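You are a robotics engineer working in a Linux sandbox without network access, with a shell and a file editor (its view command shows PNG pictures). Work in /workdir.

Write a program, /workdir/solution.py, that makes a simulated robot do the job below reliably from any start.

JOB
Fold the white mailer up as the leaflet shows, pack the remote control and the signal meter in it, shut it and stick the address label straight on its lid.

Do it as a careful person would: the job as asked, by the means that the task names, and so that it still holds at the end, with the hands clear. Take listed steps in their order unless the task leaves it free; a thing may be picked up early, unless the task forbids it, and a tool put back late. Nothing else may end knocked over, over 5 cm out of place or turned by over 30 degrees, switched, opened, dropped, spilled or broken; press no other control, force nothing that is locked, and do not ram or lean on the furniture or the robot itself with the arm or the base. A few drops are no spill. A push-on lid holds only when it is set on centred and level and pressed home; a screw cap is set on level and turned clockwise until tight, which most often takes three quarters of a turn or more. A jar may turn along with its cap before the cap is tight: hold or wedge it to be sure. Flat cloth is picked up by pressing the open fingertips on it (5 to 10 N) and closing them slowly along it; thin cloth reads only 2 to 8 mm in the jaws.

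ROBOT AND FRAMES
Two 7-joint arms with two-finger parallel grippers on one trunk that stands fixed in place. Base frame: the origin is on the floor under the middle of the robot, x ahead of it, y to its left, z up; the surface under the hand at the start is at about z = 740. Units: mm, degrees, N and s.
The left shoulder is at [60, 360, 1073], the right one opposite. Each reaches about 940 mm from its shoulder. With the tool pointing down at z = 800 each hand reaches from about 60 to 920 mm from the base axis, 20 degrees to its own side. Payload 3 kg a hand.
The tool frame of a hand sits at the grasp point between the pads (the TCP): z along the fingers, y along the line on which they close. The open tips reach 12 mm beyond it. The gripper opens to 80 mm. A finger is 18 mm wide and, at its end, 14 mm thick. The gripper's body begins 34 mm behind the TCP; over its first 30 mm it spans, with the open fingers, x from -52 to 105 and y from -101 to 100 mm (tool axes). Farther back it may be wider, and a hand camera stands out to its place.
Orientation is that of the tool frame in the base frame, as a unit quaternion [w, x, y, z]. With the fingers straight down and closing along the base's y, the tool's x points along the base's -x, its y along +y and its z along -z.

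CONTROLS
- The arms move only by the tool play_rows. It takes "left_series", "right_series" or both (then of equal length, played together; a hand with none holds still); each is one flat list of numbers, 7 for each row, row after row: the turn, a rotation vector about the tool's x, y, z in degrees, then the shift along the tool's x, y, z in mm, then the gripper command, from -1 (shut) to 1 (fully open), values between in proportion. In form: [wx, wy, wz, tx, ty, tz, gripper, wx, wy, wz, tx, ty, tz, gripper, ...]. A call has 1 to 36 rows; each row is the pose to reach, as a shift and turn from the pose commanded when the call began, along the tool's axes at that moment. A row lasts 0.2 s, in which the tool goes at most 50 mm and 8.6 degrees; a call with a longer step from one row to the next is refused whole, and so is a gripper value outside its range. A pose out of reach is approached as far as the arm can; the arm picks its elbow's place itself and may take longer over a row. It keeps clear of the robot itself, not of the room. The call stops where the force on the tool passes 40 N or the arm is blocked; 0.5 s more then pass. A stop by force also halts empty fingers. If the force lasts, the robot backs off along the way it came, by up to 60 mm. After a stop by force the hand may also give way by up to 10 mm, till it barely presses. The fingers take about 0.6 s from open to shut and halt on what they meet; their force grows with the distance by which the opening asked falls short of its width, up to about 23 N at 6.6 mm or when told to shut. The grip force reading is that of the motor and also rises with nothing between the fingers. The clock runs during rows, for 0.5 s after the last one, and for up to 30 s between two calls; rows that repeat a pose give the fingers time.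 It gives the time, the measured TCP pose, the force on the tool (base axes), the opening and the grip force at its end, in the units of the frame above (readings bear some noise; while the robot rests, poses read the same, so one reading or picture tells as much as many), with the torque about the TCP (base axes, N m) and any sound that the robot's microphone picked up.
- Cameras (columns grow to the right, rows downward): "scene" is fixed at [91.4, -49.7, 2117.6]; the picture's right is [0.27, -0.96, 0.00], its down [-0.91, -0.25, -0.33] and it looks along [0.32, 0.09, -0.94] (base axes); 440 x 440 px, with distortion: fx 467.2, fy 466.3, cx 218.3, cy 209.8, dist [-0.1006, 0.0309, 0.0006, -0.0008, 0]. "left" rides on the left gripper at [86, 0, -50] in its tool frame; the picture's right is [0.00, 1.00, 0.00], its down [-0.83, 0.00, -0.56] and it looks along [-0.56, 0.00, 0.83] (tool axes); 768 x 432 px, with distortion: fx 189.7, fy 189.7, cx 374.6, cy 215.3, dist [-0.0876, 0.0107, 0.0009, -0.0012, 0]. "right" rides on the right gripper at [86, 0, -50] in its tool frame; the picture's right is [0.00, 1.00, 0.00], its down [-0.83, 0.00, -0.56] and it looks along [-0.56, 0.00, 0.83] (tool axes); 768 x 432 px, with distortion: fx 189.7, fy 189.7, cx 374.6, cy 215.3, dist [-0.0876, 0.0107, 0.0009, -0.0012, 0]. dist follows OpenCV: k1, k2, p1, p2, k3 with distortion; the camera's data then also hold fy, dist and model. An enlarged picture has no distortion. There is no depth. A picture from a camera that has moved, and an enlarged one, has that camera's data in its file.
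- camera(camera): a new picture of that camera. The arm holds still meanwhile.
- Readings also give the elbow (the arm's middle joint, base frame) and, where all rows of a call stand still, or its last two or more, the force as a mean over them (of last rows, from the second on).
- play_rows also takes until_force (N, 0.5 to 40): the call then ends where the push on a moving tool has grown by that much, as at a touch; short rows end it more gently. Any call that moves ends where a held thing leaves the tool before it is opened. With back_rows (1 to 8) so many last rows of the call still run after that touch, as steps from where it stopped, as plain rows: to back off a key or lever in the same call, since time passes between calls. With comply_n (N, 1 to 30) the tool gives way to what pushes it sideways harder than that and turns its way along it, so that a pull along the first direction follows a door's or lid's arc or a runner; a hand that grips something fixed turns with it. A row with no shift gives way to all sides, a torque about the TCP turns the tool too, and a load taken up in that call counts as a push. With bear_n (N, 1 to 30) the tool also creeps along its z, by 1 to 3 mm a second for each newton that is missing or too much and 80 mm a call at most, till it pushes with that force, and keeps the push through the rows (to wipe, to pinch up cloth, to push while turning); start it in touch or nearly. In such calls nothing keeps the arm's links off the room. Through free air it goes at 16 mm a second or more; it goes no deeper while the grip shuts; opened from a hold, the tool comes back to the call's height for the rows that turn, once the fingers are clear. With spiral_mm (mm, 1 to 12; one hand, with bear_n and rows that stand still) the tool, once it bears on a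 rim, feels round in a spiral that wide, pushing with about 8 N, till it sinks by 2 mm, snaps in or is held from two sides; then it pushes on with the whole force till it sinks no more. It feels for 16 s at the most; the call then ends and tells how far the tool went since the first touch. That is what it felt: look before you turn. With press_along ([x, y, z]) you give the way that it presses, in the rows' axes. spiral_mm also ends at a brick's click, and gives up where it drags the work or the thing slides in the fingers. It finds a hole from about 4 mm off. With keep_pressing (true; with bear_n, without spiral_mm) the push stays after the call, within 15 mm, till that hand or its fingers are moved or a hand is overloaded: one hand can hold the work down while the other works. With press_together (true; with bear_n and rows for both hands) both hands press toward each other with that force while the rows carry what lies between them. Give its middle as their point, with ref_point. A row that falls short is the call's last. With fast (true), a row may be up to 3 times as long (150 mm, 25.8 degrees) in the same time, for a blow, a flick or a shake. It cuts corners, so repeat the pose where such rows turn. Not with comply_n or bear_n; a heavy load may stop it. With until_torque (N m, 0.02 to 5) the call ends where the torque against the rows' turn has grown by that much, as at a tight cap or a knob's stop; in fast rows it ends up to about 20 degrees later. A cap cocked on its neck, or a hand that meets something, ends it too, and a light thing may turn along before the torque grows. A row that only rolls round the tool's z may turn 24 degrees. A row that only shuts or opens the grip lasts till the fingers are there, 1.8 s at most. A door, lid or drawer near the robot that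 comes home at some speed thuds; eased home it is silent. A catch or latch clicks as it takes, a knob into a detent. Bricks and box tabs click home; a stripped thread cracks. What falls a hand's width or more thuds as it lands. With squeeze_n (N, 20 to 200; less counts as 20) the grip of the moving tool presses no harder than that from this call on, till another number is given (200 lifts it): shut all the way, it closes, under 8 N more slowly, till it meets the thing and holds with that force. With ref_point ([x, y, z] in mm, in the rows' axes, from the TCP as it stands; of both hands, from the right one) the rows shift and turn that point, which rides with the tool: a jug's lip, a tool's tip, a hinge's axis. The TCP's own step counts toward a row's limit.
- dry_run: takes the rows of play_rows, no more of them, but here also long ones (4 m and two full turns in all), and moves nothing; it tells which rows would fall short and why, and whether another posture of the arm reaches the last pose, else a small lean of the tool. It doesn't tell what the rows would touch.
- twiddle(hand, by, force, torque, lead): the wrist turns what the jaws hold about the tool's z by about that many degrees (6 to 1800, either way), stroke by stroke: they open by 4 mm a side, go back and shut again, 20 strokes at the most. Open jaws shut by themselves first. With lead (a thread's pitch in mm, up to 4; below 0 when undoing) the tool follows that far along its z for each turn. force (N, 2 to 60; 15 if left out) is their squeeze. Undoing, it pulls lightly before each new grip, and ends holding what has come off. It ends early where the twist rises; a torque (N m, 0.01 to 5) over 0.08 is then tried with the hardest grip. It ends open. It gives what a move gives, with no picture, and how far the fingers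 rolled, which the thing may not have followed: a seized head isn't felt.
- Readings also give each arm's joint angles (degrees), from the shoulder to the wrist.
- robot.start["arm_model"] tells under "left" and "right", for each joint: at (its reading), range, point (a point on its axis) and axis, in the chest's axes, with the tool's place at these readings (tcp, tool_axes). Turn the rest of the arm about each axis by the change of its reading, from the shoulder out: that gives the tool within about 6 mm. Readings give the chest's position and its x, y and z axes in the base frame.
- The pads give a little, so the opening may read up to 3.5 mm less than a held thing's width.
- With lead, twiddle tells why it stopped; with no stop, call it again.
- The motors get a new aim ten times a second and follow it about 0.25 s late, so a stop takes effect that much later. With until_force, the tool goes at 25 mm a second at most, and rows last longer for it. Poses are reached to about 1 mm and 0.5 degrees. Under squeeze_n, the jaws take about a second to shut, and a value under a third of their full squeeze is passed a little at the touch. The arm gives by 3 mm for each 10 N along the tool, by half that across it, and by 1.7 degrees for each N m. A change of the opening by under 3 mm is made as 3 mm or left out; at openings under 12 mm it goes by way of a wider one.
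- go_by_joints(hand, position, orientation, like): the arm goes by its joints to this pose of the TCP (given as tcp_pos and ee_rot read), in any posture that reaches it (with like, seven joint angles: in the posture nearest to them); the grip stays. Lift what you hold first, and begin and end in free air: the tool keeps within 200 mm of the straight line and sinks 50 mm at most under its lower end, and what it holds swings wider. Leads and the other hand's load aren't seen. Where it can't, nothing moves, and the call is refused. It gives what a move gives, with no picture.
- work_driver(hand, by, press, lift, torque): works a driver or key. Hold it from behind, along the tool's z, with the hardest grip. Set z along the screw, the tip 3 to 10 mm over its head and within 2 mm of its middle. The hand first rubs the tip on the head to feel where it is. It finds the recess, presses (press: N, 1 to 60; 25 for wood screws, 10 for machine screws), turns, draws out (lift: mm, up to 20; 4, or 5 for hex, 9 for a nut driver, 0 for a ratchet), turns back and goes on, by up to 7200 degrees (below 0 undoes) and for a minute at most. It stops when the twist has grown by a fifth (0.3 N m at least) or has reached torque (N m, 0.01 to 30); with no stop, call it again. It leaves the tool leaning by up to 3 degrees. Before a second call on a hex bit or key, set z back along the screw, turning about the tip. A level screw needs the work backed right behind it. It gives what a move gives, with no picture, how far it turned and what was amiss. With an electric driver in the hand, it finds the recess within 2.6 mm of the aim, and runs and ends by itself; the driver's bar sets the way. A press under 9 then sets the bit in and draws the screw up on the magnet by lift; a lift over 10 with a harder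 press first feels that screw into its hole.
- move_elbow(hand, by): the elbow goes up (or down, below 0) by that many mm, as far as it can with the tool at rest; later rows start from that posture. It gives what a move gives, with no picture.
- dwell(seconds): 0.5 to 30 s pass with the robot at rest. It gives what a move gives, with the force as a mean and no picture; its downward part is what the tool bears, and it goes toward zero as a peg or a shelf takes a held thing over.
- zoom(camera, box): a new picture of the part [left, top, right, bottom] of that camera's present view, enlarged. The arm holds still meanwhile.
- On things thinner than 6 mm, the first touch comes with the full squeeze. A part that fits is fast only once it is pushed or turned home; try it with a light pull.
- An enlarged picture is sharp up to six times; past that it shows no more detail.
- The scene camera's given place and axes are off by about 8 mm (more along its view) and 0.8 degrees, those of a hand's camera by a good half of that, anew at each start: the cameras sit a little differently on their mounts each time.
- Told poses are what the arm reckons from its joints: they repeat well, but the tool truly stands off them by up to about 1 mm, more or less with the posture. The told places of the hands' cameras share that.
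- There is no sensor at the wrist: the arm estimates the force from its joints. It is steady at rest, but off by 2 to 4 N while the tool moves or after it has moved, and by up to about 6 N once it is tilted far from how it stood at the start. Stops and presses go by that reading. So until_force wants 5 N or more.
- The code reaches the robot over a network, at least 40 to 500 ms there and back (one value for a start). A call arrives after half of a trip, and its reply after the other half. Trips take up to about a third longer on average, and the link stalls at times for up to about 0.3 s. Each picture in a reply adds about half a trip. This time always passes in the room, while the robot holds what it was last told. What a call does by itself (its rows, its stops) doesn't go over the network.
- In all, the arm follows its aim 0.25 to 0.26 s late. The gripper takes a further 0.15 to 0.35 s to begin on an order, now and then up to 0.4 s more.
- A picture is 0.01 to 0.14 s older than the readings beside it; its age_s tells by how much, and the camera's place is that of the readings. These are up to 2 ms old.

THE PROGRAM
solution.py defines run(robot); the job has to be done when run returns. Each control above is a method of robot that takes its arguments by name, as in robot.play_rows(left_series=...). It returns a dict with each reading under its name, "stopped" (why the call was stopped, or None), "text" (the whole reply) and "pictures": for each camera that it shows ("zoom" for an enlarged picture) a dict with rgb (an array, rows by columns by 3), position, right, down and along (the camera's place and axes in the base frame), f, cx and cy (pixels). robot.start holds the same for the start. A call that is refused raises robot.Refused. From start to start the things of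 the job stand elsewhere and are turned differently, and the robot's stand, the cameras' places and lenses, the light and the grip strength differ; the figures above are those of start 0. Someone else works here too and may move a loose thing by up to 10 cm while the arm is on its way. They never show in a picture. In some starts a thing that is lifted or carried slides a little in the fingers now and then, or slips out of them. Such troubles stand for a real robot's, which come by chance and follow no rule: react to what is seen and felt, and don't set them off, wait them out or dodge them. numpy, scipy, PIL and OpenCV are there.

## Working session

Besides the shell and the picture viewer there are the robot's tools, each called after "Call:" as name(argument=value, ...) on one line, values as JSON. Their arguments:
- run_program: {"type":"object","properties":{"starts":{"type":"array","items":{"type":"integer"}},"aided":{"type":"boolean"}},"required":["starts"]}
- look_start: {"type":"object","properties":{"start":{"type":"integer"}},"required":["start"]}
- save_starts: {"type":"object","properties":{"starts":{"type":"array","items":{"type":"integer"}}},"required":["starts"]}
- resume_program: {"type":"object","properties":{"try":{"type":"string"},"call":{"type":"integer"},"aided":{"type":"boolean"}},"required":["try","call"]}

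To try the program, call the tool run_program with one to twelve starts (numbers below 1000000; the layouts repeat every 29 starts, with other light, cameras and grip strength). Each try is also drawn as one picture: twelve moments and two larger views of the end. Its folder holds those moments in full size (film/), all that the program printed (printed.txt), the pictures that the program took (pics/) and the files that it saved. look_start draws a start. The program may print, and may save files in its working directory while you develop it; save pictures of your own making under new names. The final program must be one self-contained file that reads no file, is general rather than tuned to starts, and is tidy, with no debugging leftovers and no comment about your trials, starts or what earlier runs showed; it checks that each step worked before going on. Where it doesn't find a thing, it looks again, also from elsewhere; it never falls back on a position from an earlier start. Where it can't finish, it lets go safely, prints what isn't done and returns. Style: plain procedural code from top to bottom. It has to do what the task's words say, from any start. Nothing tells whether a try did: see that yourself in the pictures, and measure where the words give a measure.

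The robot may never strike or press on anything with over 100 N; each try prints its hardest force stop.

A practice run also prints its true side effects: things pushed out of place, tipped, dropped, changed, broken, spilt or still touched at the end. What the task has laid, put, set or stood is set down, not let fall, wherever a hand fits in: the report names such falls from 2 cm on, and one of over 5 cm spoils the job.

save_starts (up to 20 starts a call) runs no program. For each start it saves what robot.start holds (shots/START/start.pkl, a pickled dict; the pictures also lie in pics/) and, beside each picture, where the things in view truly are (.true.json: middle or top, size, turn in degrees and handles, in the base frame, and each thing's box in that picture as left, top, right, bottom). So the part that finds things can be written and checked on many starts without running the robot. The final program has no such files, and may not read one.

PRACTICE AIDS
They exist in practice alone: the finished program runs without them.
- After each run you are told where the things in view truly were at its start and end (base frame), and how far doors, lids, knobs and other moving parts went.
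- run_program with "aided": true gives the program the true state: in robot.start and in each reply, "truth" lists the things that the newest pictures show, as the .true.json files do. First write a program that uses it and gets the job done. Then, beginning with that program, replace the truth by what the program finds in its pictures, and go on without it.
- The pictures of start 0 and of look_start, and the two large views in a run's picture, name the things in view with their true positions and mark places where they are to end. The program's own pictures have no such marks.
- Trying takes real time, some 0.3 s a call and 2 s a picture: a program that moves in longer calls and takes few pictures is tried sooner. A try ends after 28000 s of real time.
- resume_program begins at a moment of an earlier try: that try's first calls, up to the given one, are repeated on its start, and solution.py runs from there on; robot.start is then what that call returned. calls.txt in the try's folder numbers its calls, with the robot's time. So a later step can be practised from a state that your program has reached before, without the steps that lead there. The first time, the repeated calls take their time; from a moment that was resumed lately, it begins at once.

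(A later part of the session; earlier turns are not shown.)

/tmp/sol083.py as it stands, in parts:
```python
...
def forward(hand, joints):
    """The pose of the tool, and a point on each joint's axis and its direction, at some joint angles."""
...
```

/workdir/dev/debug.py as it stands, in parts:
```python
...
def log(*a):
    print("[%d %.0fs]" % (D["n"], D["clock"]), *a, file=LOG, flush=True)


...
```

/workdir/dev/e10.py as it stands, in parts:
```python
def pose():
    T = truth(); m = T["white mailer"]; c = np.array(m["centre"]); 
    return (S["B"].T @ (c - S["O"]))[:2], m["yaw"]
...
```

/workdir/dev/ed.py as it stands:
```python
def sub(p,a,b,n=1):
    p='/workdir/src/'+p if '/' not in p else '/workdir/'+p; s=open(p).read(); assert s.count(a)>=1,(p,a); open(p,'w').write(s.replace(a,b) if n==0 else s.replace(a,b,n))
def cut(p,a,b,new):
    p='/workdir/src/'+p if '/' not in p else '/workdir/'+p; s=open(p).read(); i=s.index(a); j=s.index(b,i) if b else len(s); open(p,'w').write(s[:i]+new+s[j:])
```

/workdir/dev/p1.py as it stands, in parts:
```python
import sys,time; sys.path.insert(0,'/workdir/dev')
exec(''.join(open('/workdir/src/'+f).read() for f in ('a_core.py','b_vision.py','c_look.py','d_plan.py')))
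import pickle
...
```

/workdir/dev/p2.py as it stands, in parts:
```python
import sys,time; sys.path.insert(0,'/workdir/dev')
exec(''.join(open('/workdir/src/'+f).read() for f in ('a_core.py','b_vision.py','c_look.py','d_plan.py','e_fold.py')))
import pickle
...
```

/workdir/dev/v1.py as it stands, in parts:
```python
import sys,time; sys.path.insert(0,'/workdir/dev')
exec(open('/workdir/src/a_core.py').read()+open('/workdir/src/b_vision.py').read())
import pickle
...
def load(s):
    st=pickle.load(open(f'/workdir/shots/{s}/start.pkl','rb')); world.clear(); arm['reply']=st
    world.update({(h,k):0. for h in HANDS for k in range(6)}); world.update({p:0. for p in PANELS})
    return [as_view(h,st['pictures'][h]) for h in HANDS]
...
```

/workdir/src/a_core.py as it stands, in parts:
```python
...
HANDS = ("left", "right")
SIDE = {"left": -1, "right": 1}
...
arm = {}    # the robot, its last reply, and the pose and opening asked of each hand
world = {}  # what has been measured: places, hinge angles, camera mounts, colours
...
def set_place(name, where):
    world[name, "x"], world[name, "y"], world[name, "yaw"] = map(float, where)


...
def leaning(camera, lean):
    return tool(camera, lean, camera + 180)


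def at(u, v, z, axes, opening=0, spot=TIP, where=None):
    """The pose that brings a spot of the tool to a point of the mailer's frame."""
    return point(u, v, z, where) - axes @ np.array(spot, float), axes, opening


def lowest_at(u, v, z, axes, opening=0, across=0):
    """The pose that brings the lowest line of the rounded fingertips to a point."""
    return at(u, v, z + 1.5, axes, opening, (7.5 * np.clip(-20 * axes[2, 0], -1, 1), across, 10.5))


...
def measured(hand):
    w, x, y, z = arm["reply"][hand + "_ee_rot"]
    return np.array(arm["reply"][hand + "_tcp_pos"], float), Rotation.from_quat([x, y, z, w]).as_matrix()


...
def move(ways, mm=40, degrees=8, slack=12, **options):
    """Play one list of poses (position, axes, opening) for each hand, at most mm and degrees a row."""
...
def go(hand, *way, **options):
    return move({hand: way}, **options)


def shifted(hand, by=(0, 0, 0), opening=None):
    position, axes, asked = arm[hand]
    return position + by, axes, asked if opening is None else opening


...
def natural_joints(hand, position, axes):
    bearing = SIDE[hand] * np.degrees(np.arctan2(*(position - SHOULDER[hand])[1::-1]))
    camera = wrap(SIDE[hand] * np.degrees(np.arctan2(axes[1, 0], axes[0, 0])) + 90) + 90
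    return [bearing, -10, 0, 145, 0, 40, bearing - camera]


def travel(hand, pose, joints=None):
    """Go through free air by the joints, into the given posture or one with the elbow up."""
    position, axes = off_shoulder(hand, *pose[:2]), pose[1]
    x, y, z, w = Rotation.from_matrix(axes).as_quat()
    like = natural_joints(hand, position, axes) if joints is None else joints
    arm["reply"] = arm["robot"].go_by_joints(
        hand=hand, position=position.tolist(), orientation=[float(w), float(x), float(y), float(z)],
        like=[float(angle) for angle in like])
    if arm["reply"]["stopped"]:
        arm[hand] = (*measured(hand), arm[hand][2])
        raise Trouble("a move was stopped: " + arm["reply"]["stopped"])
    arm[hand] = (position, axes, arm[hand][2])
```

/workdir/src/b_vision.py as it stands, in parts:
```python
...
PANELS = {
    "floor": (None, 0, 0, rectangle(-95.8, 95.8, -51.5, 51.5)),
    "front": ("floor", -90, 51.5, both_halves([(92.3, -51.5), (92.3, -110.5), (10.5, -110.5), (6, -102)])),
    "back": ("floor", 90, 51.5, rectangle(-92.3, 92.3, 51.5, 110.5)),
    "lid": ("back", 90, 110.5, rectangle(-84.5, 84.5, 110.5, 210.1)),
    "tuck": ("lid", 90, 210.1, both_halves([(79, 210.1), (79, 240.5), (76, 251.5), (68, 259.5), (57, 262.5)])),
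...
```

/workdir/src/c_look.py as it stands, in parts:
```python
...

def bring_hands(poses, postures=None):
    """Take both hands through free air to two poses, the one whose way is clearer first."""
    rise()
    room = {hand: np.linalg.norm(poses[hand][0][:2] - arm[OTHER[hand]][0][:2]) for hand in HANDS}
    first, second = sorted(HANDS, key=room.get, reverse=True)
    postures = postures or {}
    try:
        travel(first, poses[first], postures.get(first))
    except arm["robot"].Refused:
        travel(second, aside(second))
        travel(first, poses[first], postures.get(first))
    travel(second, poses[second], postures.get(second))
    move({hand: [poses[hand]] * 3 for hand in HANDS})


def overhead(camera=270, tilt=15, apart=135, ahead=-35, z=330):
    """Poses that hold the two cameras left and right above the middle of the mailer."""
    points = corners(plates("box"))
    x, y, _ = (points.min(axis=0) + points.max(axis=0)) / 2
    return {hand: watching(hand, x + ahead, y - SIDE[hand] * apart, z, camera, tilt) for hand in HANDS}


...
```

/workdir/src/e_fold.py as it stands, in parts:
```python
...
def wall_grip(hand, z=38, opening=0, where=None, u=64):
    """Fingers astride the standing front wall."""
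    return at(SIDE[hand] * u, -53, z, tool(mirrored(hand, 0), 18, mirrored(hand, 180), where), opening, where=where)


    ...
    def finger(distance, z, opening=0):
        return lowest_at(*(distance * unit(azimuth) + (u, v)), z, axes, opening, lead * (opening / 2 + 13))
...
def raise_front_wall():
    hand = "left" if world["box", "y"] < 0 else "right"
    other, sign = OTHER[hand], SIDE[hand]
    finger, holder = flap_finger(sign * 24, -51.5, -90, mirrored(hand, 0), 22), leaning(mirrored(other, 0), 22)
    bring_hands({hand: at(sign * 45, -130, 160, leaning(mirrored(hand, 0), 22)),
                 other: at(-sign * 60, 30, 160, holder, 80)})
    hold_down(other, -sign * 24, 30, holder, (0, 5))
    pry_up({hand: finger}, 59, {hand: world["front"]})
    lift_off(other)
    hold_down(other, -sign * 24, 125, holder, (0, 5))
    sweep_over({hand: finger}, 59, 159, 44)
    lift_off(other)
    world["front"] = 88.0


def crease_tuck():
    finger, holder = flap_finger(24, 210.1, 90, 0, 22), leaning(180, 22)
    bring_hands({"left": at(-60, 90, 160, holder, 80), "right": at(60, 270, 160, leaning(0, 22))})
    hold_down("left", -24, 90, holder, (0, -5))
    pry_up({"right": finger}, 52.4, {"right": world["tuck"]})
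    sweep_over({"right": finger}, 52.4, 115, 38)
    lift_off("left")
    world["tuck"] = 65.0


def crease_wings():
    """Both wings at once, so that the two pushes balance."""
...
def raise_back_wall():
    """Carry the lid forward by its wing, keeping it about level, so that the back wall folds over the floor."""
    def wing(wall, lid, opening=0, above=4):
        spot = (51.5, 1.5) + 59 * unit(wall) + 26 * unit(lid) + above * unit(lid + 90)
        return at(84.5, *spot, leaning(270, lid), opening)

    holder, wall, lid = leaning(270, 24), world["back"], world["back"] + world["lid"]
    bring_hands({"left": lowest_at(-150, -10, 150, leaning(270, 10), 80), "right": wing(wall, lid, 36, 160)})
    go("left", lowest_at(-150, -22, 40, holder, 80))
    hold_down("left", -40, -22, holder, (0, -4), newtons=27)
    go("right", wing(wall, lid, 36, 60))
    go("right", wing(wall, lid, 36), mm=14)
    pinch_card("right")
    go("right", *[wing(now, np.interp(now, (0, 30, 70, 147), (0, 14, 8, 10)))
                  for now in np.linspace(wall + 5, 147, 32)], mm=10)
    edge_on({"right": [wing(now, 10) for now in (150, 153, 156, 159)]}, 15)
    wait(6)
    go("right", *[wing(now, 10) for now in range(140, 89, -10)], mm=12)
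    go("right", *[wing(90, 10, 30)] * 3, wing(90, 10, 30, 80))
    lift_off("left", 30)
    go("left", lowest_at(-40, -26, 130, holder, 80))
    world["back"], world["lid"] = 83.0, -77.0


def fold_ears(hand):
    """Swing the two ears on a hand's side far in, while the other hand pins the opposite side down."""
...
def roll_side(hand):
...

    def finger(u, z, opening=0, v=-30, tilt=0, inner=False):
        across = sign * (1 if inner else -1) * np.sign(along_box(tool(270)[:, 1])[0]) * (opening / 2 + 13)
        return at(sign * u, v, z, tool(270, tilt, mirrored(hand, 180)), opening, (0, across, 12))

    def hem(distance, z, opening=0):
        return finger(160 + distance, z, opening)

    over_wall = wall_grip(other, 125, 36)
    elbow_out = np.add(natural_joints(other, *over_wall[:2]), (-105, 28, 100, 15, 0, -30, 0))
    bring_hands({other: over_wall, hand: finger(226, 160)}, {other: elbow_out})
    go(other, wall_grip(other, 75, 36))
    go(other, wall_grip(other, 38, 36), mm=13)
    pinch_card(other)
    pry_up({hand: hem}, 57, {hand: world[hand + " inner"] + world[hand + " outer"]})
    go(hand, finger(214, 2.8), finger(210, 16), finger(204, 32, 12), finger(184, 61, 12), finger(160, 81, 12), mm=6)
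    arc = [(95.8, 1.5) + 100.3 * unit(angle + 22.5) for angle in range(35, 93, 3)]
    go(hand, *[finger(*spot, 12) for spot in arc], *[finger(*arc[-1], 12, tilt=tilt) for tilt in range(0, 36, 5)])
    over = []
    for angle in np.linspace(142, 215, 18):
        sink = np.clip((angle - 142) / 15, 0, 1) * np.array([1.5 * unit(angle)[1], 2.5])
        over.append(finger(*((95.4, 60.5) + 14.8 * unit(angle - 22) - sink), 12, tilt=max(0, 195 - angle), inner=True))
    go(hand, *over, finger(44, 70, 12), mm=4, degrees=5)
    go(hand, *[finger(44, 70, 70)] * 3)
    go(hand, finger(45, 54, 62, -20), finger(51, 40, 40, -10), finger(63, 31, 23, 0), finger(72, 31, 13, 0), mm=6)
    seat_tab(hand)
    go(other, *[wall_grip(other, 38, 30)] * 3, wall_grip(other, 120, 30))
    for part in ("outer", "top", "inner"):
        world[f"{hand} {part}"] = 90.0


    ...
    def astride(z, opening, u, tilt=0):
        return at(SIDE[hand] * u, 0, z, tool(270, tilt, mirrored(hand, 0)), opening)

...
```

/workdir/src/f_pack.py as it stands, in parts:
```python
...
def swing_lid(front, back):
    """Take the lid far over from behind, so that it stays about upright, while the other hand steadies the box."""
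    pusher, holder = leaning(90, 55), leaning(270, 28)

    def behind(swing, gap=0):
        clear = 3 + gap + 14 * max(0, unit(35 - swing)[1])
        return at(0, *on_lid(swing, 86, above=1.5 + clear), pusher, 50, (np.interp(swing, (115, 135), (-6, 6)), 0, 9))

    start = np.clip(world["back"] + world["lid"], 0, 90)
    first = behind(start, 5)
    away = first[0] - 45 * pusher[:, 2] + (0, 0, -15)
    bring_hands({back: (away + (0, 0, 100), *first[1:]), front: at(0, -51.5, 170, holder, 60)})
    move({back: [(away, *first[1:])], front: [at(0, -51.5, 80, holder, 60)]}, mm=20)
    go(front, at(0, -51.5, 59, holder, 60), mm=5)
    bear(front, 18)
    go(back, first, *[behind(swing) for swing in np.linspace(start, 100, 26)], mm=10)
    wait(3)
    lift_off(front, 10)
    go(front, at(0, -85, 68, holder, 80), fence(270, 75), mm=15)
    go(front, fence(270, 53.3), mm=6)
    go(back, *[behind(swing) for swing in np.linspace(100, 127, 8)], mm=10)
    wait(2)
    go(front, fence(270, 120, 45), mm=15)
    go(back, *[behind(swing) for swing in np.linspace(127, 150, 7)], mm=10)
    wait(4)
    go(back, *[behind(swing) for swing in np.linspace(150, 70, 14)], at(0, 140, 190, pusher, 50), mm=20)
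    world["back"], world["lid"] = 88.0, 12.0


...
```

```bash
cd /workdir && dev/L 087_start6 "step 8" "TROUBLE" 200 | tail -12; dev/L 087_start6 "step 7" "step 8" 200 | tail -24
```

```text
[332] edge_on:189 | l [-230.3 -29.8 0.8] F[-5.7 0.7 -1.1] w0.0 
[333] edge_on:189 | l [-229.8 -29.7 0.8] F[-7.9 0.6 -1.8] w0.0 box@[1.8 -1.8 2]-0
[334] edge_on:189 | l [-229.1 -29.8 0.5] F[-9.3 0.9 -1.7] w0.0 
[335] edge_on:189 | l [-228.5 -29.6 0.7] F[-11.2 -0.2 -1.9] w0.0 
[336] pry_up:1117 | l [-208.7 -29.4 44.3] F[-10.5 -0.5 4.4] w0.0 lt=12 li=37
[337] pry_up:1120 | l [-236.1 -29.4 2.1] F[-1.7 -0.5 -1.8] w0.0 lt=0 li=14 box@[-0.2 -1.8 2]-0
[338] roll_side:1249 | l [-178.9 -30.1 81.2] F[-3.4 -0.2 -1.3] w11.8 lo=31 lt=14 li=39
[339] roll_side:1251 | l [-70.8 -29.8 83.9] F[-3.9 -3.5 6] w11.5 lfe=90 lbe=90 lo=90 li=42
[340] roll_side:1256 | l [-63.4 -29.8 69.7] F[-2.5 0.1 -1.3] w11.9 lo=86 lt=63 li=26
[341] roll_side:1257 | l [-92.2 -30 70.5] F[-0.7 1.2 -2.1] w70.2 lbe=88 lo=79 lt=67 li=29
[342] roll_side:1258 | l [-83.7 -11 42.3] F[-1.4 -1.1 -0.7] w34.8 STOP row 9 (left hand): passed its limit at 74 N lo=86 lt=72 li=63
[342] TROUBLE a move was stopped: stopped in row 9 (left hand): the force on the tool passed its limit at 74 N (the readings are from after the stop); the commanded pose is now the measured one achiev
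[292] edge_on:189 | r [230.2 -29.7 1.3] F[3.1 -0.8 3.3] w0.0 
[293] edge_on:189 | r [230 -29.6 1.3] F[3.1 -0.9 3.7] w0.0 
[294] edge_on:189 | r [229 -29.8 1.4] F[6.3 -0.6 4.4] w0.0 box@[-2.7 -1 2]0
[295] pry_up:1117 | r [208.4 -29.7 45.7] F[3.6 0.1 5.1] w0.0 rt=12 ri=37
[296] pry_up:1120 | r [236 -29.6 2.3] F[-1.2 -0.7 2] w0.0 rt=-0 ri=14 box@[-0.7 -1 2]0
[297] roll_side:1249 | r [178.9 -29.5 81.2] F[-0.5 -1.7 1.8] w11.8 ro=30 rt=14 ri=39
[298] roll_side:1251 | r [71.1 -29.9 84.1] F[0.6 -1.9 8.5] w11.5 rfe=90 rbe=90 ro=90 ri=42
[299] roll_side:1256 | r [62.9 -30.3 70.4] F[-1.5 1.2 2.4] w11.9 ro=88 rt=56 ri=31
[300] roll_side:1257 | r [92.4 -30.5 70.6] F[-2.6 -1.7 1] w69.6 
[301] roll_side:1258 | r [89.4 -0.3 32.3] F[-6.5 -5.4 6] w15.7 rt=58 ri=110 box@[-0.7 1 2]1
[302] seat_tab:1270 | r [85.8 -0.2 22.6] F[-2.5 -2.2 4.4] w27.8 rt=56 ri=103 box@[-0.7 -1 2]0
[303] seat_tab:1273 | r [91.8 -0.1 22.2] F[-2.3 -2.8 1.5] w9.0 ro=90 rt=57 ri=122
[304] seat_tab:1276 | r [94.1 -0.8 23.4] F[-7.9 -3.4 1.3] w16.4 rt=51 box@[2.3 -1 2]0
[305] seat_tab:1278 | r [94 0.1 19.8] F[-6.4 -3.4 14] w16.6 
[306] seat_tab:1281 | r [94.2 0.6 19.4] F[-4.4 -5.9 21.1] w15.7 back=79 rt=56 ri=120
[307] seat_tab:1281 | r [95 0.7 18.9] F[0.1 -5.2 20.5] w15.2 rt=61 ri=117 box@[0.3 -1 2]0
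[308] seat_tab:1281 | r [94.3 0.9 18.5] F[0.3 -5.7 22.4] w15.2 rt=65 ri=113
[309] seat_tab:1281 | r [94.4 1.2 17.9] F[-2.2 -4.9 24.5] w15.1 back=81 rt=72 ri=107
[310] seat_tab:1281 | r [93.7 1.2 17.3] F[1.8 -5.1 22.4] w15.0 click rt=80 ri=99
[311] seat_tab:1284 | r [94.1 0.2 22.8] F[-2 -1.3 0.4] w15.1 back=88
[312] seat_tab:1287 | r [92.2 -0.2 89.3] F[-1 -0.2 3.5] w40.1 
[313] roll_side:1260 | l [-64 -52.4 120.1] F[-3.2 -0.3 -2.7] w29.9 lid=-79
[319] == look cpu 0.6 [442.8 79.8 -89.9] share 0.95 box err uv[0.2 -0.2] yaw 0.1 (age 0) front=93 back=88/88 lid=-79/-79 tuck=69/65 lw=92/89 lfe=90 lbe=90/88 rw=92/90 rfe=90/90 rbe=90/89 ro=90/90 rt=9
[319] #### step 8 rolling a side wall
```

```bash
cd /workdir && cat > /tmp/e.py <<'E'
exec(open('/workdir/dev/ed.py').read())
sub('a_core.py','''def travel(hand, pose, joints=None):''','''def elbow_out(hand, pose):
    """A posture that keeps the wrist of a leaning hand on its own side, away from the other arm."""
    return np.add(natural_joints(hand, *pose[:2]), (-105, 28, 100, 15, 0, -30, 0))


def travel(hand, pose, joints=None):''')
sub('c_look.py','''def bring_hands(poses, postures=None):''','''def bring_hands(poses, *elbows_out):''')
sub('c_look.py','''    postures = postures or {}
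''','''    postures = {hand: elbow_out(hand, poses[hand]) for hand in elbows_out}
''')
sub('e_fold.py','''    over_wall = wall_grip(other, 125, 36)
    elbow_out = np.add(natural_joints(other, *over_wall[:2]), (-105, 28, 100, 15, 0, -30, 0))
    bring_hands({other: over_wall, hand: finger(226, 160)}, {other: elbow_out})
''','''    bring_hands({other: wall_grip(other, 125, 36), hand: finger(226, 160)}, other)
''')
sub('e_fold.py','''                 other: at(-sign * 60, 30, 160, holder, 80)})''','''                 other: at(-sign * 60, 30, 160, holder, 80)}, *HANDS)''')
sub('e_fold.py','''"right": at(60, 270, 160, leaning(0, 22))})''','''"right": at(60, 270, 160, leaning(0, 22))}, *HANDS)''')
sub('e_fold.py','''"right": wing(wall, lid, 36, 160)})''','''"right": wing(wall, lid, 36, 160)}, "left")''')
sub('e_fold.py','''    go(hand, finger(45, 54, 62, -20), finger(51, 40, 40, -10), finger(63, 31, 23, 0), finger(72, 31, 13, 0), mm=6)
''','''    astride = [(44, 70, 70, -30), (45, 54, 62, -20), (51, 40, 40, -10), (63, 31, 23, 0), (72, 31, 13, 0)]
    for stretch in zip(astride, astride[1:]):
        persist(hand, *[finger(*spot) for spot in np.linspace(*stretch, 8)[1:]])
''')
sub('a_core.py','''def shifted(hand''','''def persist(hand, *way):
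    """Follow a short way, and finish it slowly where a jolt of the card stops the move."""
    try:
        go(hand, *way)
    except Trouble:
        go(hand, way[-1], mm=1.5)


def shifted(hand''')
sub('f_pack.py','''    go(front, at(0, -51.5, 59, holder, 60), mm=5)''','''    go(front, at(0, -51.5, 59, holder, 60), mm=2.5)''')
E
python /tmp/e.py
cat > /tmp/x.py <<'E'
def gaps():
    out = {}
    for h in HANDS:
        p, R, P, A = forward(h, np.array(arm["reply"][h + "_joint angles"], float))
        axis = p - 210 * R[:, 2]
        out[h] = dict(fore=np.linspace(P[3], P[4], 20), wrist=np.linspace(P[4], axis, 6), fl=np.linspace(axis + (axis - p) * 0.2, p - 105 * R[:, 2], 8))
    return min((round(np.linalg.norm(a[:, None] - b, axis=2).min()), m + "-" + n) for m, a in out["left"].items() for n, b in out["right"].items())

def wdir(h):
    p, R, P, A = forward(h, np.array(arm["reply"][h + "_joint angles"], float))
    d = P[4] - (p - 210 * R[:, 2])
    return round(np.degrees(np.arctan2(-SIDE[h] * d[1], -d[0])))

def experiment():
    G = globals()
    G["TABLE"] = 765.0
    R = {}
    _move = move
    def mv(ways, mm=40, degrees=8, slack=12, **o):
        ways = {h: list(w)[2::3] + list(w)[-1:] if len(w) > 6 else w for h, w in ways.items()}
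        n = max(map(len, ways.values()))
        for k in range(0, n, 4):
            _move({h: w[k:k + 4] or w[-1:] for h, w in ways.items()}, slack=999)
            g = (*gaps(), wdir("left"), wdir("right"), where_am_i2())
            R["gap"] = min(R.get("gap", g), g)
            for key, v in arm["reply"].items():
                if "out of reach" in key and "short" not in R:
                    R["short"] = (key[0], v[:90], g, [np.round(arm["reply"][h + "_joint angles"]) for h in HANDS])
        return True
    def where_am_i2():
        return [f.name + ":" + str(f.lineno) for f in traceback.extract_stack() if f.name in NAMES][-1:]
    NAMES = ("raise_front_wall", "crease_tuck", "crease_wings", "raise_back_wall", "fold_ears", "roll_side", "swing_lid", "tuck_in")
    G["move"] = mv
    G["bear"] = G["wait"] = G["pinch_card"] = G["seat_tab"] = lambda *a, **k: None
    G["edge_on"] = lambda ways, n: mv({h: w[-1:] for h, w in ways.items()}) and 0
    G["hold_down"] = lambda h, u, v, axes, against=0, opening=80, newtons=0: mv({h: [lowest_at(u, v, 40, axes, opening), lowest_at(u, v, 3, axes, opening)]})
    G["pry_up"] = lambda f, l, a: mv({h: [g(l + 6, 40), g(l + 6, 2)] for h, g in f.items()})
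    _bring = bring_hands
    which = WHICH[round(arm["reply"]["left_tcp_pos"][0])]
    for step, x, y, yaw, plain in CASES[which::len(WHICH)]:
        set_place("box", (x, y, yaw))
        world.update(dict.fromkeys(PANELS, 0.0))
        G["bring_hands"] = (lambda poses, *a: _bring(poses)) if plain else _bring
        try:
            _bring(overhead())
            R.clear()
            eval(step)
        except Exception as e:
            R["exc"] = str(e)[:150]
            for h in HANDS:
                arm[h] = (*measured(h), 30)
        log("#### case", step, x, y, yaw, "plain" if plain else "", R)
E
python - <<'E'
import pickle
W={round(pickle.load(open(f'/workdir/shots/{s}/start.pkl','rb'))['left_tcp_pos'][0]):k for k,s in enumerate((17,28,3,2))}
C=[("raise_back_wall()",445,166,-91,1),("crease_tuck()",325,95,-90,1)]
C+=[("raise_back_wall()",x,y,w,0) for x,y,w in ((445,166,-91),(425,180,-100),(425,180,-80),(425,60,-90),(425,-111,-80),(520,-111,-100),(520,160,-90))]
C+=[("crease_tuck()",x,y,w,0) for x,y,w in ((325,95,-90),(318,184,-80),(318,184,-100),(318,-111,-100),(318,-111,-80),(400,184,-80),(400,-111,-100))]
C+=[("raise_front_wall()",x,y,w,0) for x,y,w in ((385,184,-80),(385,184,-100),(385,5,-90),(385,-111,-80),(385,-111,-100),(490,184,-90))]
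C+=[(f"fold_ears('{h}')",x,y,w,0) for h in ('left','right') for x,y,w in ((425,180,-100),(425,180,-80),(425,-111,-90))]
C+=[("crease_wings()",x,y,w,0) for x,y,w in ((318,184,-80),(318,-111,-100),(400,184,-100),(400,184,-80))]
open('/tmp/x1.py','w').write(open('/tmp/x.py').read()+f"\nWHICH={W}\nCASES={C}\n")
print(W,len(C))
L=pickle.load(open('/workdir/dev/layouts.pkl','rb'))
for s in (17,28,3,2): print(s,[(n,round(L[s][n,'x']),round(L[s][n,'y'])) for n in ('leaflet','label','remote','meter')])
E
python mk.py resume=087_start1:1 call=0 exp=/tmp/x1.py keep=0
```

```text
{613: 0, 498: 1, 558: 2, 403: 3} 32
17 [('leaflet', 800, -12), ('label', 665, -408), ('remote', 548, 282), ('meter', 491, 427)]
28 [('leaflet', 792, 12), ('label', 716, -306), ('remote', 541, 389), ('meter', 719, 380)]
3 [('leaflet', 856, 84), ('label', 709, -274), ('remote', 634, 424), ('meter', 753, 358)]
2 [('leaflet', 856, 144), ('label', 754, -183), ('remote', 548, 489), ('meter', 679, 461)]
087_start1 call 0
```

Call:
run_program(starts=[17,28,3,2], aided=true)

```text
start 17: the program ran to its end; ended at 255 s after 144 calls; force stops 0; side effects: none; picture: runs/088_start17/film.png
truly, at the start (base frame, mm): white mailer middle [493.0, 10.0, 741.0], turned -48.0 degrees; remote control middle [548.0, 282.0, 748.0], turned 178.0 degrees; white mailer inside top [495.0, 12.0, 743.0], turned -48.0 degrees; signal meter middle [491.0, 427.0, 748.0], turned 17.0 degrees; address label middle [665.0, -408.0, 815.0], turned -82.0 degrees; white mailer left lid wing middle [540.0, 196.0, 741.0], turned to 0.0 degrees (shut 90.0, open 0.0); white mailer tuck flap middle [667.0, 169.0, 741.0], turned to -0.0 degrees (shut 90.0, open 0.0); white mailer right front ear middle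 [511.0, -129.0, 741.0], turned to -0.0 degrees (shut 90.0, open 0.0); white mailer lid middle [611.0, 118.0, 741.0], turned to -0.0 degrees (shut 90.0, open 0.0); white mailer right inner wall middle [620.0, -131.0, 741.0], turned to -0.0 degrees (shut 90.0, open 0.0); white mailer right wall top middle [599.0, -108.0, 741.0], turned to -0.0 degrees (shut 90.0, open 0.0); white mailer right outer wall middle [577.0, -83.0, 741.0], turned to -0.0 degrees (shut 90.0, open 0.0); white mailer left back ear middle [474.0, 148.0, 741.0], turned to 0.0 degrees (shut 90.0, open 0.0); white mailer back wall middle [553.0, 64.0, 741.0], turned to -0.0 degrees (shut 90.0, open 0.0); white mailer front wall middle [433.0, -45.0, 741.0], turned to 0.0 degrees (shut 90.0, open 0.0); white mailer right back ear middle [629.0, -22.0, 741.0], turned to 0.0 degrees (shut 90.0, open 0.0)
truly, at the end (base frame, mm): white mailer middle [493.0, 10.0, 741.0], turned -48.0 degrees; remote control middle [548.0, 282.0, 748.0], turned 178.0 degrees; white mailer inside top [495.0, 12.0, 743.0], turned -48.0 degrees; signal meter middle [491.0, 427.0, 748.0], turned 17.0 degrees; address label middle [665.0, -408.0, 815.0], turned -82.0 degrees; white mailer back wall middle [553.0, 64.0, 741.0], turned to -0.0 degrees (shut 90.0, open 0.0); white mailer left back ear middle [474.0, 148.0, 741.0], turned to 0.0 degrees (shut 90.0, open 0.0); white mailer left outer wall middle [408.0, 103.0, 741.0], turned to -0.0 degrees (shut 90.0, open 0.0); white mailer lid middle [611.0, 118.0, 741.0], turned to -0.0 degrees (shut 90.0, open 0.0); white mailer front wall middle [433.0, -45.0, 741.0], turned to 0.0 degrees (shut 90.0, open 0.0); white mailer right back ear middle [629.0, -22.0, 741.0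], turned to 0.0 degrees (shut 90.0, open 0.0); white mailer right outer wall middle [577.0, -83.0, 741.0], turned to -0.0 degrees (shut 90.0, open 0.0); white mailer left lid wing middle [540.0, 196.0, 741.0], turned to 0.0 degrees (shut 90.0, open 0.0); white mailer left wall top middle [386.0, 127.0, 741.0], turned to -0.0 degrees (shut 90.0, open 0.0); white mailer left front ear middle [356.0, 41.0, 741.0], turned to -0.0 degrees (shut 90.0, open 0.0); white mailer right lid wing middle [683.0, 39.0, 741.0], turned to 0.0 degrees (shut 90.0, open 0.0)
truly, parts that move: white mailer left lid wing turns from 90 (shut) to 0 (open) degrees: 0 at the start, 0 to 0 on the way, 0 at the end; white mailer tuck flap turns from 90 (shut) to 0 (open) degrees: -0 at the start, -0 to -0 on the way, -0 at the end; white mailer right front ear turns from 90 (shut) to 0 (open) degrees: -0 at the start, -0 to -0 on the way, -0 at the end; white mailer lid turns from 90 (shut) to 0 (open) degrees: -0 at the start, -0 to -0 on the way, -0 at the end; white mailer right inner wall turns from 90 (shut) to 0 (open) degrees: -0 at the start, -0 to -0 on the way, -0 at the end; white mailer right wall top turns from 90 (shut) to 0 (open) degrees: -0 at the start, -0 to -0 on the way, -0 at the end; white mailer right outer wall turns from 90 (shut) to 0 (open) degrees: -0 at the start, -0 to -0 on the way, -0 at the end; white mailer left back ear turns from 90 (shut) to 0 (open) degrees: 0 at the start, 0 to 0 on the way, 0 at the end
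step 0 calls 144 t 255.0

start 28: the program ran to its end; ended at 241 s after 134 calls; force stops 0; side effects: none; picture: runs/088_start28/film.png
truly, at the start (base frame, mm): white mailer middle [527.0, 98.0, 741.0], turned 108.0 degrees; remote control middle [541.0, 389.0, 748.0], turned -55.0 degrees; white mailer inside top [524.0, 97.0, 743.0], turned 108.0 degrees; signal meter middle [719.0, 380.0, 748.0], turned 51.0 degrees; address label middle [716.0, -306.0, 815.0], turned -106.0 degrees; white mailer left inner wall middle [587.0, -83.0, 741.0], turned to -0.0 degrees (shut 90.0, open 0.0); white mailer left wall top middle [577.0, -52.0, 741.0], turned to -0.0 degrees (shut 90.0, open 0.0); white mailer left outer wall middle [567.0, -21.0, 741.0], turned to -0.0 degrees (shut 90.0, open 0.0); white mailer left front ear middle [639.0, 14.0, 741.0], turned to -0.0 degrees (shut 90.0, open 0.0); white mailer right inner wall middle [468.0, 279.0, 741.0], turned to 0.0 degrees (shut 90.0, open 0.0); white mailer left back ear middle [488.0, -36.0, 741.0], turned to 0.0 degrees (shut 90.0, open 0.0); white mailer right wall top middle [478.0, 248.0, 741.0], turned to -0.0 degrees (shut 90.0, open 0.0); label feeder middle [756.0, -317.0, 777.0], turned -106.0 degrees; white mailer right outer wall middle [488.0, 217.0, 741.0], turned to -0.0 degrees (shut 90.0, open 0.0); white mailer right front ear middle [567.0, 232.0, 741.0], turned to -0.0 degrees (shut 90.0, open 0.0); leaflet middle [892.0, 1.0, 873.0], turned -96.0 degrees
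truly, at the end (base frame, mm): white mailer middle [527.0, 98.0, 741.0], turned 108.0 degrees; remote control middle [541.0, 389.0, 748.0], turned -55.0 degrees; white mailer inside top [524.0, 97.0, 743.0], turned 108.0 degrees; signal meter middle [719.0, 380.0, 748.0], turned 51.0 degrees; address label middle [716.0, -306.0, 815.0], turned -106.0 degrees; white mailer left back ear middle [488.0, -36.0, 741.0], turned to 0.0 degrees (shut 90.0, open 0.0); white mailer left outer wall middle [567.0, -21.0, 741.0], turned to -0.0 degrees (shut 90.0, open 0.0); white mailer back wall middle [450.0, 73.0, 741.0], turned to -0.0 degrees (shut 90.0, open 0.0); white mailer left wall top middle [577.0, -52.0, 741.0], turned to -0.0 degrees (shut 90.0, open 0.0); white mailer left front ear middle [639.0, 14.0, 741.0], turned to -0.0 degrees (shut 90.0, open 0.0); white mailer left inner wall middle [587.0, -83.0, 741.0], turned to -0.0 degrees (shut 90.0, open 0.0); white mailer left lid wing middle [408.0, -53.0, 741.0], turned to 0.0 degrees (shut 90.0, open 0.0); white mailer front wall middle [604.0, 123.0, 741.0], turned to 0.0 degrees (shut 90.0, open 0.0); white mailer lid middle [375.0, 48.0, 741.0], turned to -0.0 degrees (shut 90.0, open 0.0); white mailer right back ear middle [416.0, 182.0, 741.0], turned to 0.0 degrees (shut 90.0, open 0.0); white mailer right outer wall middle [488.0, 217.0, 741.0], turned to -0.0 degrees (shut 90.0, open 0.0)
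truly, parts that move: white mailer left inner wall turns from 90 (shut) to 0 (open) degrees: -0 at the start, -0 to -0 on the way, -0 at the end; white mailer left wall top turns from 90 (shut) to 0 (open) degrees: -0 at the start, -0 to -0 on the way, -0 at the end; white mailer left outer wall turns from 90 (shut) to 0 (open) degrees: -0 at the start, -0 to -0 on the way, -0 at the end; white mailer left front ear turns from 90 (shut) to 0 (open) degrees: -0 at the start, -0 to -0 on the way, -0 at the end; white mailer right inner wall turns from 90 (shut) to 0 (open) degrees: 0 at the start, 0 to 0 on the way, 0 at the end; white mailer left back ear turns from 90 (shut) to 0 (open) degrees: 0 at the start, 0 to 0 on the way, 0 at the end; white mailer right wall top turns from 90 (shut) to 0 (open) degrees: -0 at the start, -0 to -0 on the way, -0 at the end; white mailer right outer wall turns from 90 (shut) to 0 (open) degrees: -0 at the start, -0 to -0 on the way, -0 at the end
step 0 calls 134 t 241.2

start 3: the program ran to its end; ended at 314 s after 145 calls; force stops 0; side effects: none; picture: runs/088_start3/film.png
truly, at the start (base frame, mm): white mailer middle [506.0, 157.0, 741.0], turned -72.0 degrees; remote control middle [635.0, 424.0, 748.0], turned 76.0 degrees; white mailer inside top [510.0, 158.0, 743.0], turned -72.0 degrees; signal meter middle [753.0, 358.0, 748.0], turned 175.0 degrees; address label middle [709.0, -274.0, 815.0], turned -88.0 degrees; white mailer left back ear middle [546.0, 291.0, 741.0], turned to 0.0 degrees (shut 90.0, open 0.0); white mailer left lid wing middle [626.0, 307.0, 741.0], turned to 0.0 degrees (shut 90.0, open 0.0); white mailer left inner wall middle [447.0, 338.0, 741.0], turned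 to -0.0 degrees (shut 90.0, open 0.0); white mailer left wall top middle [457.0, 308.0, 741.0], turned to -0.0 degrees (shut 90.0, open 0.0); white mailer left outer wall middle [467.0, 276.0, 741.0], turned to -0.0 degrees (shut 90.0, open 0.0); white mailer right inner wall middle [564.0, -24.0, 741.0], turned to -0.0 degrees (shut 90.0, open 0.0); white mailer right wall top middle [555.0, 6.0, 741.0], turned to -0.0 degrees (shut 90.0, open 0.0); white mailer right back ear middle [617.0, 72.0, 741.0], turned to 0.0 degrees (shut 90.0, open 0.0); white mailer right outer wall middle [544.0, 38.0, 741.0], turned to -0.0 degrees (shut 90.0, open 0.0); white mailer right lid wing middle [691.0, 106.0, 741.0], turned to 0.0 degrees (shut 90.0, open 0.0); white mailer lid middle [659.0, 206.0, 741.0], turned to -0.0 degrees (shut 90.0, open 0.0)
truly, at the end (base frame, mm): white mailer middle [506.0, 157.0, 741.0], turned -72.0 degrees; remote control middle [635.0, 424.0, 748.0], turned 76.0 degrees; white mailer inside top [510.0, 158.0, 743.0], turned -72.0 degrees; signal meter middle [753.0, 358.0, 748.0], turned 175.0 degrees; address label middle [709.0, -274.0, 815.0], turned -88.0 degrees; white mailer right wall top middle [555.0, 6.0, 741.0], turned to -0.0 degrees (shut 90.0, open 0.0); white mailer right inner wall middle [564.0, -24.0, 741.0], turned to -0.0 degrees (shut 90.0, open 0.0); white mailer left lid wing middle [626.0, 307.0, 741.0], turned to 0.0 degrees (shut 90.0, open 0.0); white mailer right outer wall middle [544.0, 38.0, 741.0], turned to -0.0 degrees (shut 90.0, open 0.0); white mailer left back ear middle [546.0, 291.0, 741.0], turned to 0.0 degrees (shut 90.0, open 0.0); white mailer right front ear middle [465.0, 23.0, 741.0],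 turned to -0.0 degrees (shut 90.0, open 0.0); white mailer right back ear middle [617.0, 72.0, 741.0], turned to 0.0 degrees (shut 90.0, open 0.0); white mailer lid middle [659.0, 206.0, 741.0], turned to -0.0 degrees (shut 90.0, open 0.0); white mailer left outer wall middle [467.0, 276.0, 741.0], turned to -0.0 degrees (shut 90.0, open 0.0); white mailer back wall middle [583.0, 182.0, 741.0], turned to -0.0 degrees (shut 90.0, open 0.0); white mailer left wall top middle [457.0, 308.0, 741.0], turned to -0.0 degrees (shut 90.0, open 0.0)
truly, parts that move: white mailer left back ear turns from 90 (shut) to 0 (open) degrees: 0 at the start, 0 to 0 on the way, 0 at the end; white mailer left lid wing turns from 90 (shut) to 0 (open) degrees: 0 at the start, 0 to 0 on the way, 0 at the end; white mailer left inner wall turns from 90 (shut) to 0 (open) degrees: -0 at the start, -0 to -0 on the way, -0 at the end; white mailer left wall top turns from 90 (shut) to 0 (open) degrees: -0 at the start, -0 to -0 on the way, -0 at the end; white mailer left outer wall turns from 90 (shut) to 0 (open) degrees: -0 at the start, -0 to -0 on the way, -0 at the end; white mailer right inner wall turns from 90 (shut) to 0 (open) degrees: -0 at the start, -0 to -0 on the way, -0 at the end; white mailer right wall top turns from 90 (shut) to 0 (open) degrees: -0 at the start, -0 to -0 on the way, -0 at the end; white mailer right back ear turns from 90 (shut) to 0 (open) degrees: 0 at the start, 0 to 0 on the way, 0 at the end
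step 0 calls 145 t 313.7

start 2: the program ran to its end; ended at 278 s after 139 calls; force stops 1, the hardest at 133 N; side effects: none; picture: runs/088_start2/film.png
truly, at the start (base frame, mm): white mailer middle [526.0, 139.0, 741.0], turned -89.0 degrees; remote control middle [548.0, 489.0, 748.0], turned 56.0 degrees; white mailer inside top [530.0, 139.0, 743.0], turned -89.0 degrees; signal meter middle [679.0, 460.0, 748.0], turned 163.0 degrees; address label middle [754.0, -183.0, 815.0], turned -80.0 degrees; white mailer left inner wall middle [522.0, 329.0, 741.0], turned to -0.0 degrees (shut 90.0, open 0.0); white mailer left front ear middle [444.0, 252.0, 741.0], turned to -0.0 degrees (shut 90.0, open 0.0); white mailer left wall top middle [522.0, 297.0, 741.0], turned to -0.0 degrees (shut 90.0, open 0.0); white mailer left outer wall middle [523.0, 264.0, 741.0], turned to -0.0 degrees (shut 90.0, open 0.0); white mailer right front ear middle [450.0, 22.0, 741.0], turned to -0.0 degrees (shut 90.0, open 0.0); white mailer right wall top middle [530.0, -19.0, 741.0], turned to -0.0 degrees (shut 90.0, open 0.0); white mailer right inner wall middle [531.0, -51.0, 741.0], turned to -0.0 degrees (shut 90.0, open 0.0); white mailer right outer wall middle [530.0, 14.0, 741.0], turned to -0.0 degrees (shut 90.0, open 0.0); white mailer left back ear middle [603.0, 256.0, 741.0], turned to 0.0 degrees (shut 90.0, open 0.0); white mailer front wall middle [446.0, 137.0, 741.0], turned to 0.0 degrees (shut 90.0, open 0.0); white mailer right back ear middle [609.0, 26.0, 741.0], turned to 0.0 degrees (shut 90.0, open 0.0)
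truly, at the end (base frame, mm): white mailer middle [526.0, 139.0, 741.0], turned -89.0 degrees; remote control middle [548.0, 489.0, 748.0], turned 56.0 degrees; white mailer inside top [530.0, 139.0, 743.0], turned -89.0 degrees; signal meter middle [679.0, 460.0, 748.0], turned 163.0 degrees; address label middle [754.0, -183.0, 815.0], turned -80.0 degrees; white mailer right back ear middle [609.0, 26.0, 741.0], turned to 0.0 degrees (shut 90.0, open 0.0); white mailer left inner wall middle [522.0, 329.0, 741.0], turned to -0.0 degrees (shut 90.0, open 0.0); white mailer right outer wall middle [530.0, 14.0, 741.0], turned to -0.0 degrees (shut 90.0, open 0.0); white mailer left wall top middle [522.0, 297.0, 741.0], turned to -0.0 degrees (shut 90.0, open 0.0); white mailer back wall middle [608.0, 141.0, 741.0], turned to -0.0 degrees (shut 90.0, open 0.0); white mailer right lid wing middle [690.0, 37.0, 741.0], turned to 0.0 degrees (shut 90.0, open 0.0); white mailer right wall top middle [530.0, -19.0, 741.0], turned to -0.0 degrees (shut 90.0, open 0.0); white mailer left outer wall middle [523.0, 264.0, 741.0], turned to -0.0 degrees (shut 90.0, open 0.0); white mailer right inner wall middle [531.0, -51.0, 741.0], turned to -0.0 degrees (shut 90.0, open 0.0); white mailer lid middle [687.0, 143.0, 741.0], turned to -0.0 degrees (shut 90.0, open 0.0); white mailer left back ear middle [603.0, 256.0, 741.0], turned to 0.0 degrees (shut 90.0, open 0.0)
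truly, parts that move: white mailer left inner wall turns from 90 (shut) to 0 (open) degrees: -0 at the start, -0 to -0 on the way, -0 at the end; white mailer left front ear turns from 90 (shut) to 0 (open) degrees: -0 at the start, -0 to -0 on the way, -0 at the end; white mailer left wall top turns from 90 (shut) to 0 (open) degrees: -0 at the start, -0 to -0 on the way, -0 at the end; white mailer left outer wall turns from 90 (shut) to 0 (open) degrees: -0 at the start, -0 to -0 on the way, -0 at the end; white mailer right front ear turns from 90 (shut) to 0 (open) degrees: -0 at the start, -0 to -0 on the way, -0 at the end; white mailer right wall top turns from 90 (shut) to 0 (open) degrees: -0 at the start, -0 to -0 on the way, -0 at the end; white mailer right inner wall turns from 90 (shut) to 0 (open) degrees: -0 at the start, -0 to -0 on the way, -0 at the end; white mailer right outer wall turns from 90 (shut) to 0 (open) degrees: -0 at the start, -0 to -0 on the way, -0 at the end
step 0 calls 139 t 277.4
```

```bash
cd /workdir && cat runs/088_start*/log.txt | grep "#### case" | sed 's/.*#### case //; s/array//g; s/\. *,/,/g; s/  */ /g' | sort | cut -c1-330; grep -B2 STOP runs/088_start2/log.txt | cut -c1-220
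```

```text
crease_tuck() 318 -111 -100 {'gap': (201, 'fl-fl', 68, 24, ['crease_tuck:1174'])}
crease_tuck() 318 -111 -80 {'gap': (202, 'fl-fl', 58, 35, ['crease_tuck:1174'])}
crease_tuck() 318 184 -100 {'gap': (202, 'fl-fl', 16, 62, ['crease_tuck:1174'])}
crease_tuck() 318 184 -80 {'gap': (202, 'fl-fl', -3, 44, ['crease_tuck:1174'])}
crease_tuck() 325 95 -90 plain {'gap': (202, 'fl-fl', -43, 45, ['crease_tuck:1174'])}
crease_tuck() 325 95 -90 {'gap': (202, 'fl-fl', 18, 48, ['crease_tuck:1174'])}
crease_tuck() 400 -111 -100 {'gap': (275, 'fl-fl', 53, 18, ['crease_tuck:1171']), 'exc': 'a move was stopped: stopped in row 5 (right hand): the force on the tool passed its limit at 133 N (the readings are from after the stop); the command'}
crease_tuck() 400 184 -80 {'gap': (203, 'fl-fl', 6, 33, ['crease_tuck:1174']), 'short': ('r', 'row 4 (row 4: the arm is stretched; short by 7.0 mm and 0.0 degrees)', (231, 'fl-fl', 6, 32, ['crease_tuck:1173']), [([-39, 32, 45, 150, -7, 2, -72.]), ([ 33, 81, 20, 28, 0, 62, -65.])])}
crease_wings() 318 -111 -100 {'gap': (229, 'fl-fl', 42, 22, ['crease_wings:1184'])}
crease_wings() 318 184 -80 {'gap': (229, 'fl-fl', 9, 47, ['crease_wings:1184'])}
crease_wings() 400 184 -100 {'gap': (229, 'fl-fl', 11, 39, ['crease_wings:1184'])}
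crease_wings() 400 184 -80 {'gap': (229, 'fl-fl', 4, 40, ['crease_wings:1184'])}
fold_ears('left') 425 -111 -90 {'gap': (190, 'fl-fl', 36, 5, ['fold_ears:1236'])}
fold_ears('left') 425 180 -100 {'gap': (180, 'fore-fl', -4, 48, ['fold_ears:1236'])}
fold_ears('left') 425 180 -80 {'gap': (191, 'fl-fl', -14, 44, ['fold_ears:1236'])}
fold_ears('right') 425 -111 -90 {'gap': (190, 'fl-fl', 46, -3, ['fold_ears:1236'])}
fold_ears('right') 425 180 -100 {'gap': (190, 'fl-fl', -2, 37, ['fold_ears:1236'])}
fold_ears('right') 425 180 -80 {'gap': (189, 'fl-fl', -17, 52, ['fold_ears:1236'])}
raise_back_wall() 425 -111 -80 {'gap': (144, 'fl-fl', 69, 43, ['raise_back_wall:1205']), 'short': ('l', 'row 1 (row 1: the arm would meet the other arm; short by 12.0 mm and 0.0 degrees)', (169, 'fl-fore', 70, 27, ['raise_back_wall:1210']), [([-78, -32, 135, 133, -5, 16, 78.]), ([ 11, -1, 11, 149, -5, 22, 16.])])}
raise_back_wall() 425 180 -100 {'gap': (143, 'fl-fl', 30, 62, ['raise_back_wall:1205']), 'short': ('l', 'row 3 (row 3: joint 1 at its end (1 is at the shoulder); short by 9.0 mm and 0.0 degrees)', (163, 'fl-fl', 64, 57, ['raise_back_wall:1210']), [([ 162, 11, -150, 170, -47, -6, 50.]), ([ 59, 19, -10, 119, -9, 38, 66.])])}
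raise_back_wall() 425 180 -80 {'gap': (143, 'fl-fl', 36, 60, ['raise_back_wall:1205'])}
raise_back_wall() 425 60 -90 {'gap': (144, 'fl-fl', 109, 52, ['raise_back_wall:1205'])}
raise_back_wall() 445 166 -91 plain {'gap': (166, 'fl-fl', -26, 90, ['raise_back_wall:1210']), 'short': ('r', 'row 1 (row 1: the arm would meet the other arm; short by 14.0 mm and 0.0 degrees)', (173, 'fl-fl', -63, 92, ['raise_back_wall:1203']), [([-74, -47, 123, 149, 124, 20, -62.]), ([-18, 73, 77, 110, -88, 72, 92.])])}
raise_back_wall() 445 166 -91 {'gap': (167, 'fl-fl', -26, 90, ['raise_back_wall:1210']), 'short': ('r', 'row 4 (row 4: the arm would meet the other arm; short by 7.0 mm and 0.0 degrees)', (177, 'fl-fl', -66, 91, ['raise_back_wall:1203']), [([-76, -45, 124, 148, 125, 18, -64.]), ([-18, 75, 78, 109, -89, 74, 92.])])}
raise_back_wall() 520 -111 -100 {'gap': (145, 'fl-fl', 23, 34, ['raise_back_wall:1205'])}
raise_back_wall() 520 160 -90 {'gap': (144, 'fl-fl', 101, 49, ['raise_back_wall:1205'])}
raise_front_wall() 385 -111 -100 {'gap': (200, 'fl-fl', 53, 13, ['raise_front_wall:1161'])}
raise_front_wall() 385 -111 -80 {'gap': (201, 'fl-fl', 80, 19, ['raise_front_wall:1161'])}
raise_front_wall() 385 184 -100 {'gap': (194, 'fore-fl', 6, 107, ['raise_front_wall:1161'])}
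raise_front_wall() 385 184 -80 {'gap': (200, 'fl-fl', -1, 69, ['raise_front_wall:1161'])}
raise_front_wall() 385 5 -90 {'gap': (199, 'fl-fl', 34, 36, ['raise_front_wall:1161'])}
raise_front_wall() 490 184 -90 {'gap': (200, 'fl-fl', 13, 81, ['raise_front_wall:1161'])}
[61 117s] play mv:2012 | l [-59.9  90.3 160.1] F[-0.5  0.   1.3] w80.0 | r [ 59.8 269.9 160.1] F[-0.5  1.3 -1.6] w0.0   
[62 119s] play mv:2012 | l [-16.4  90.1   6. ] F[-2.3 -0.4  1.6] w80.0   
[63 121s] play mv:2012 | r [ 15.8 282.5  12. ] F[-1.2 -2.3  1.6] w5.6  STOP row 5 (right hand): passed its limit at 133 N  
```

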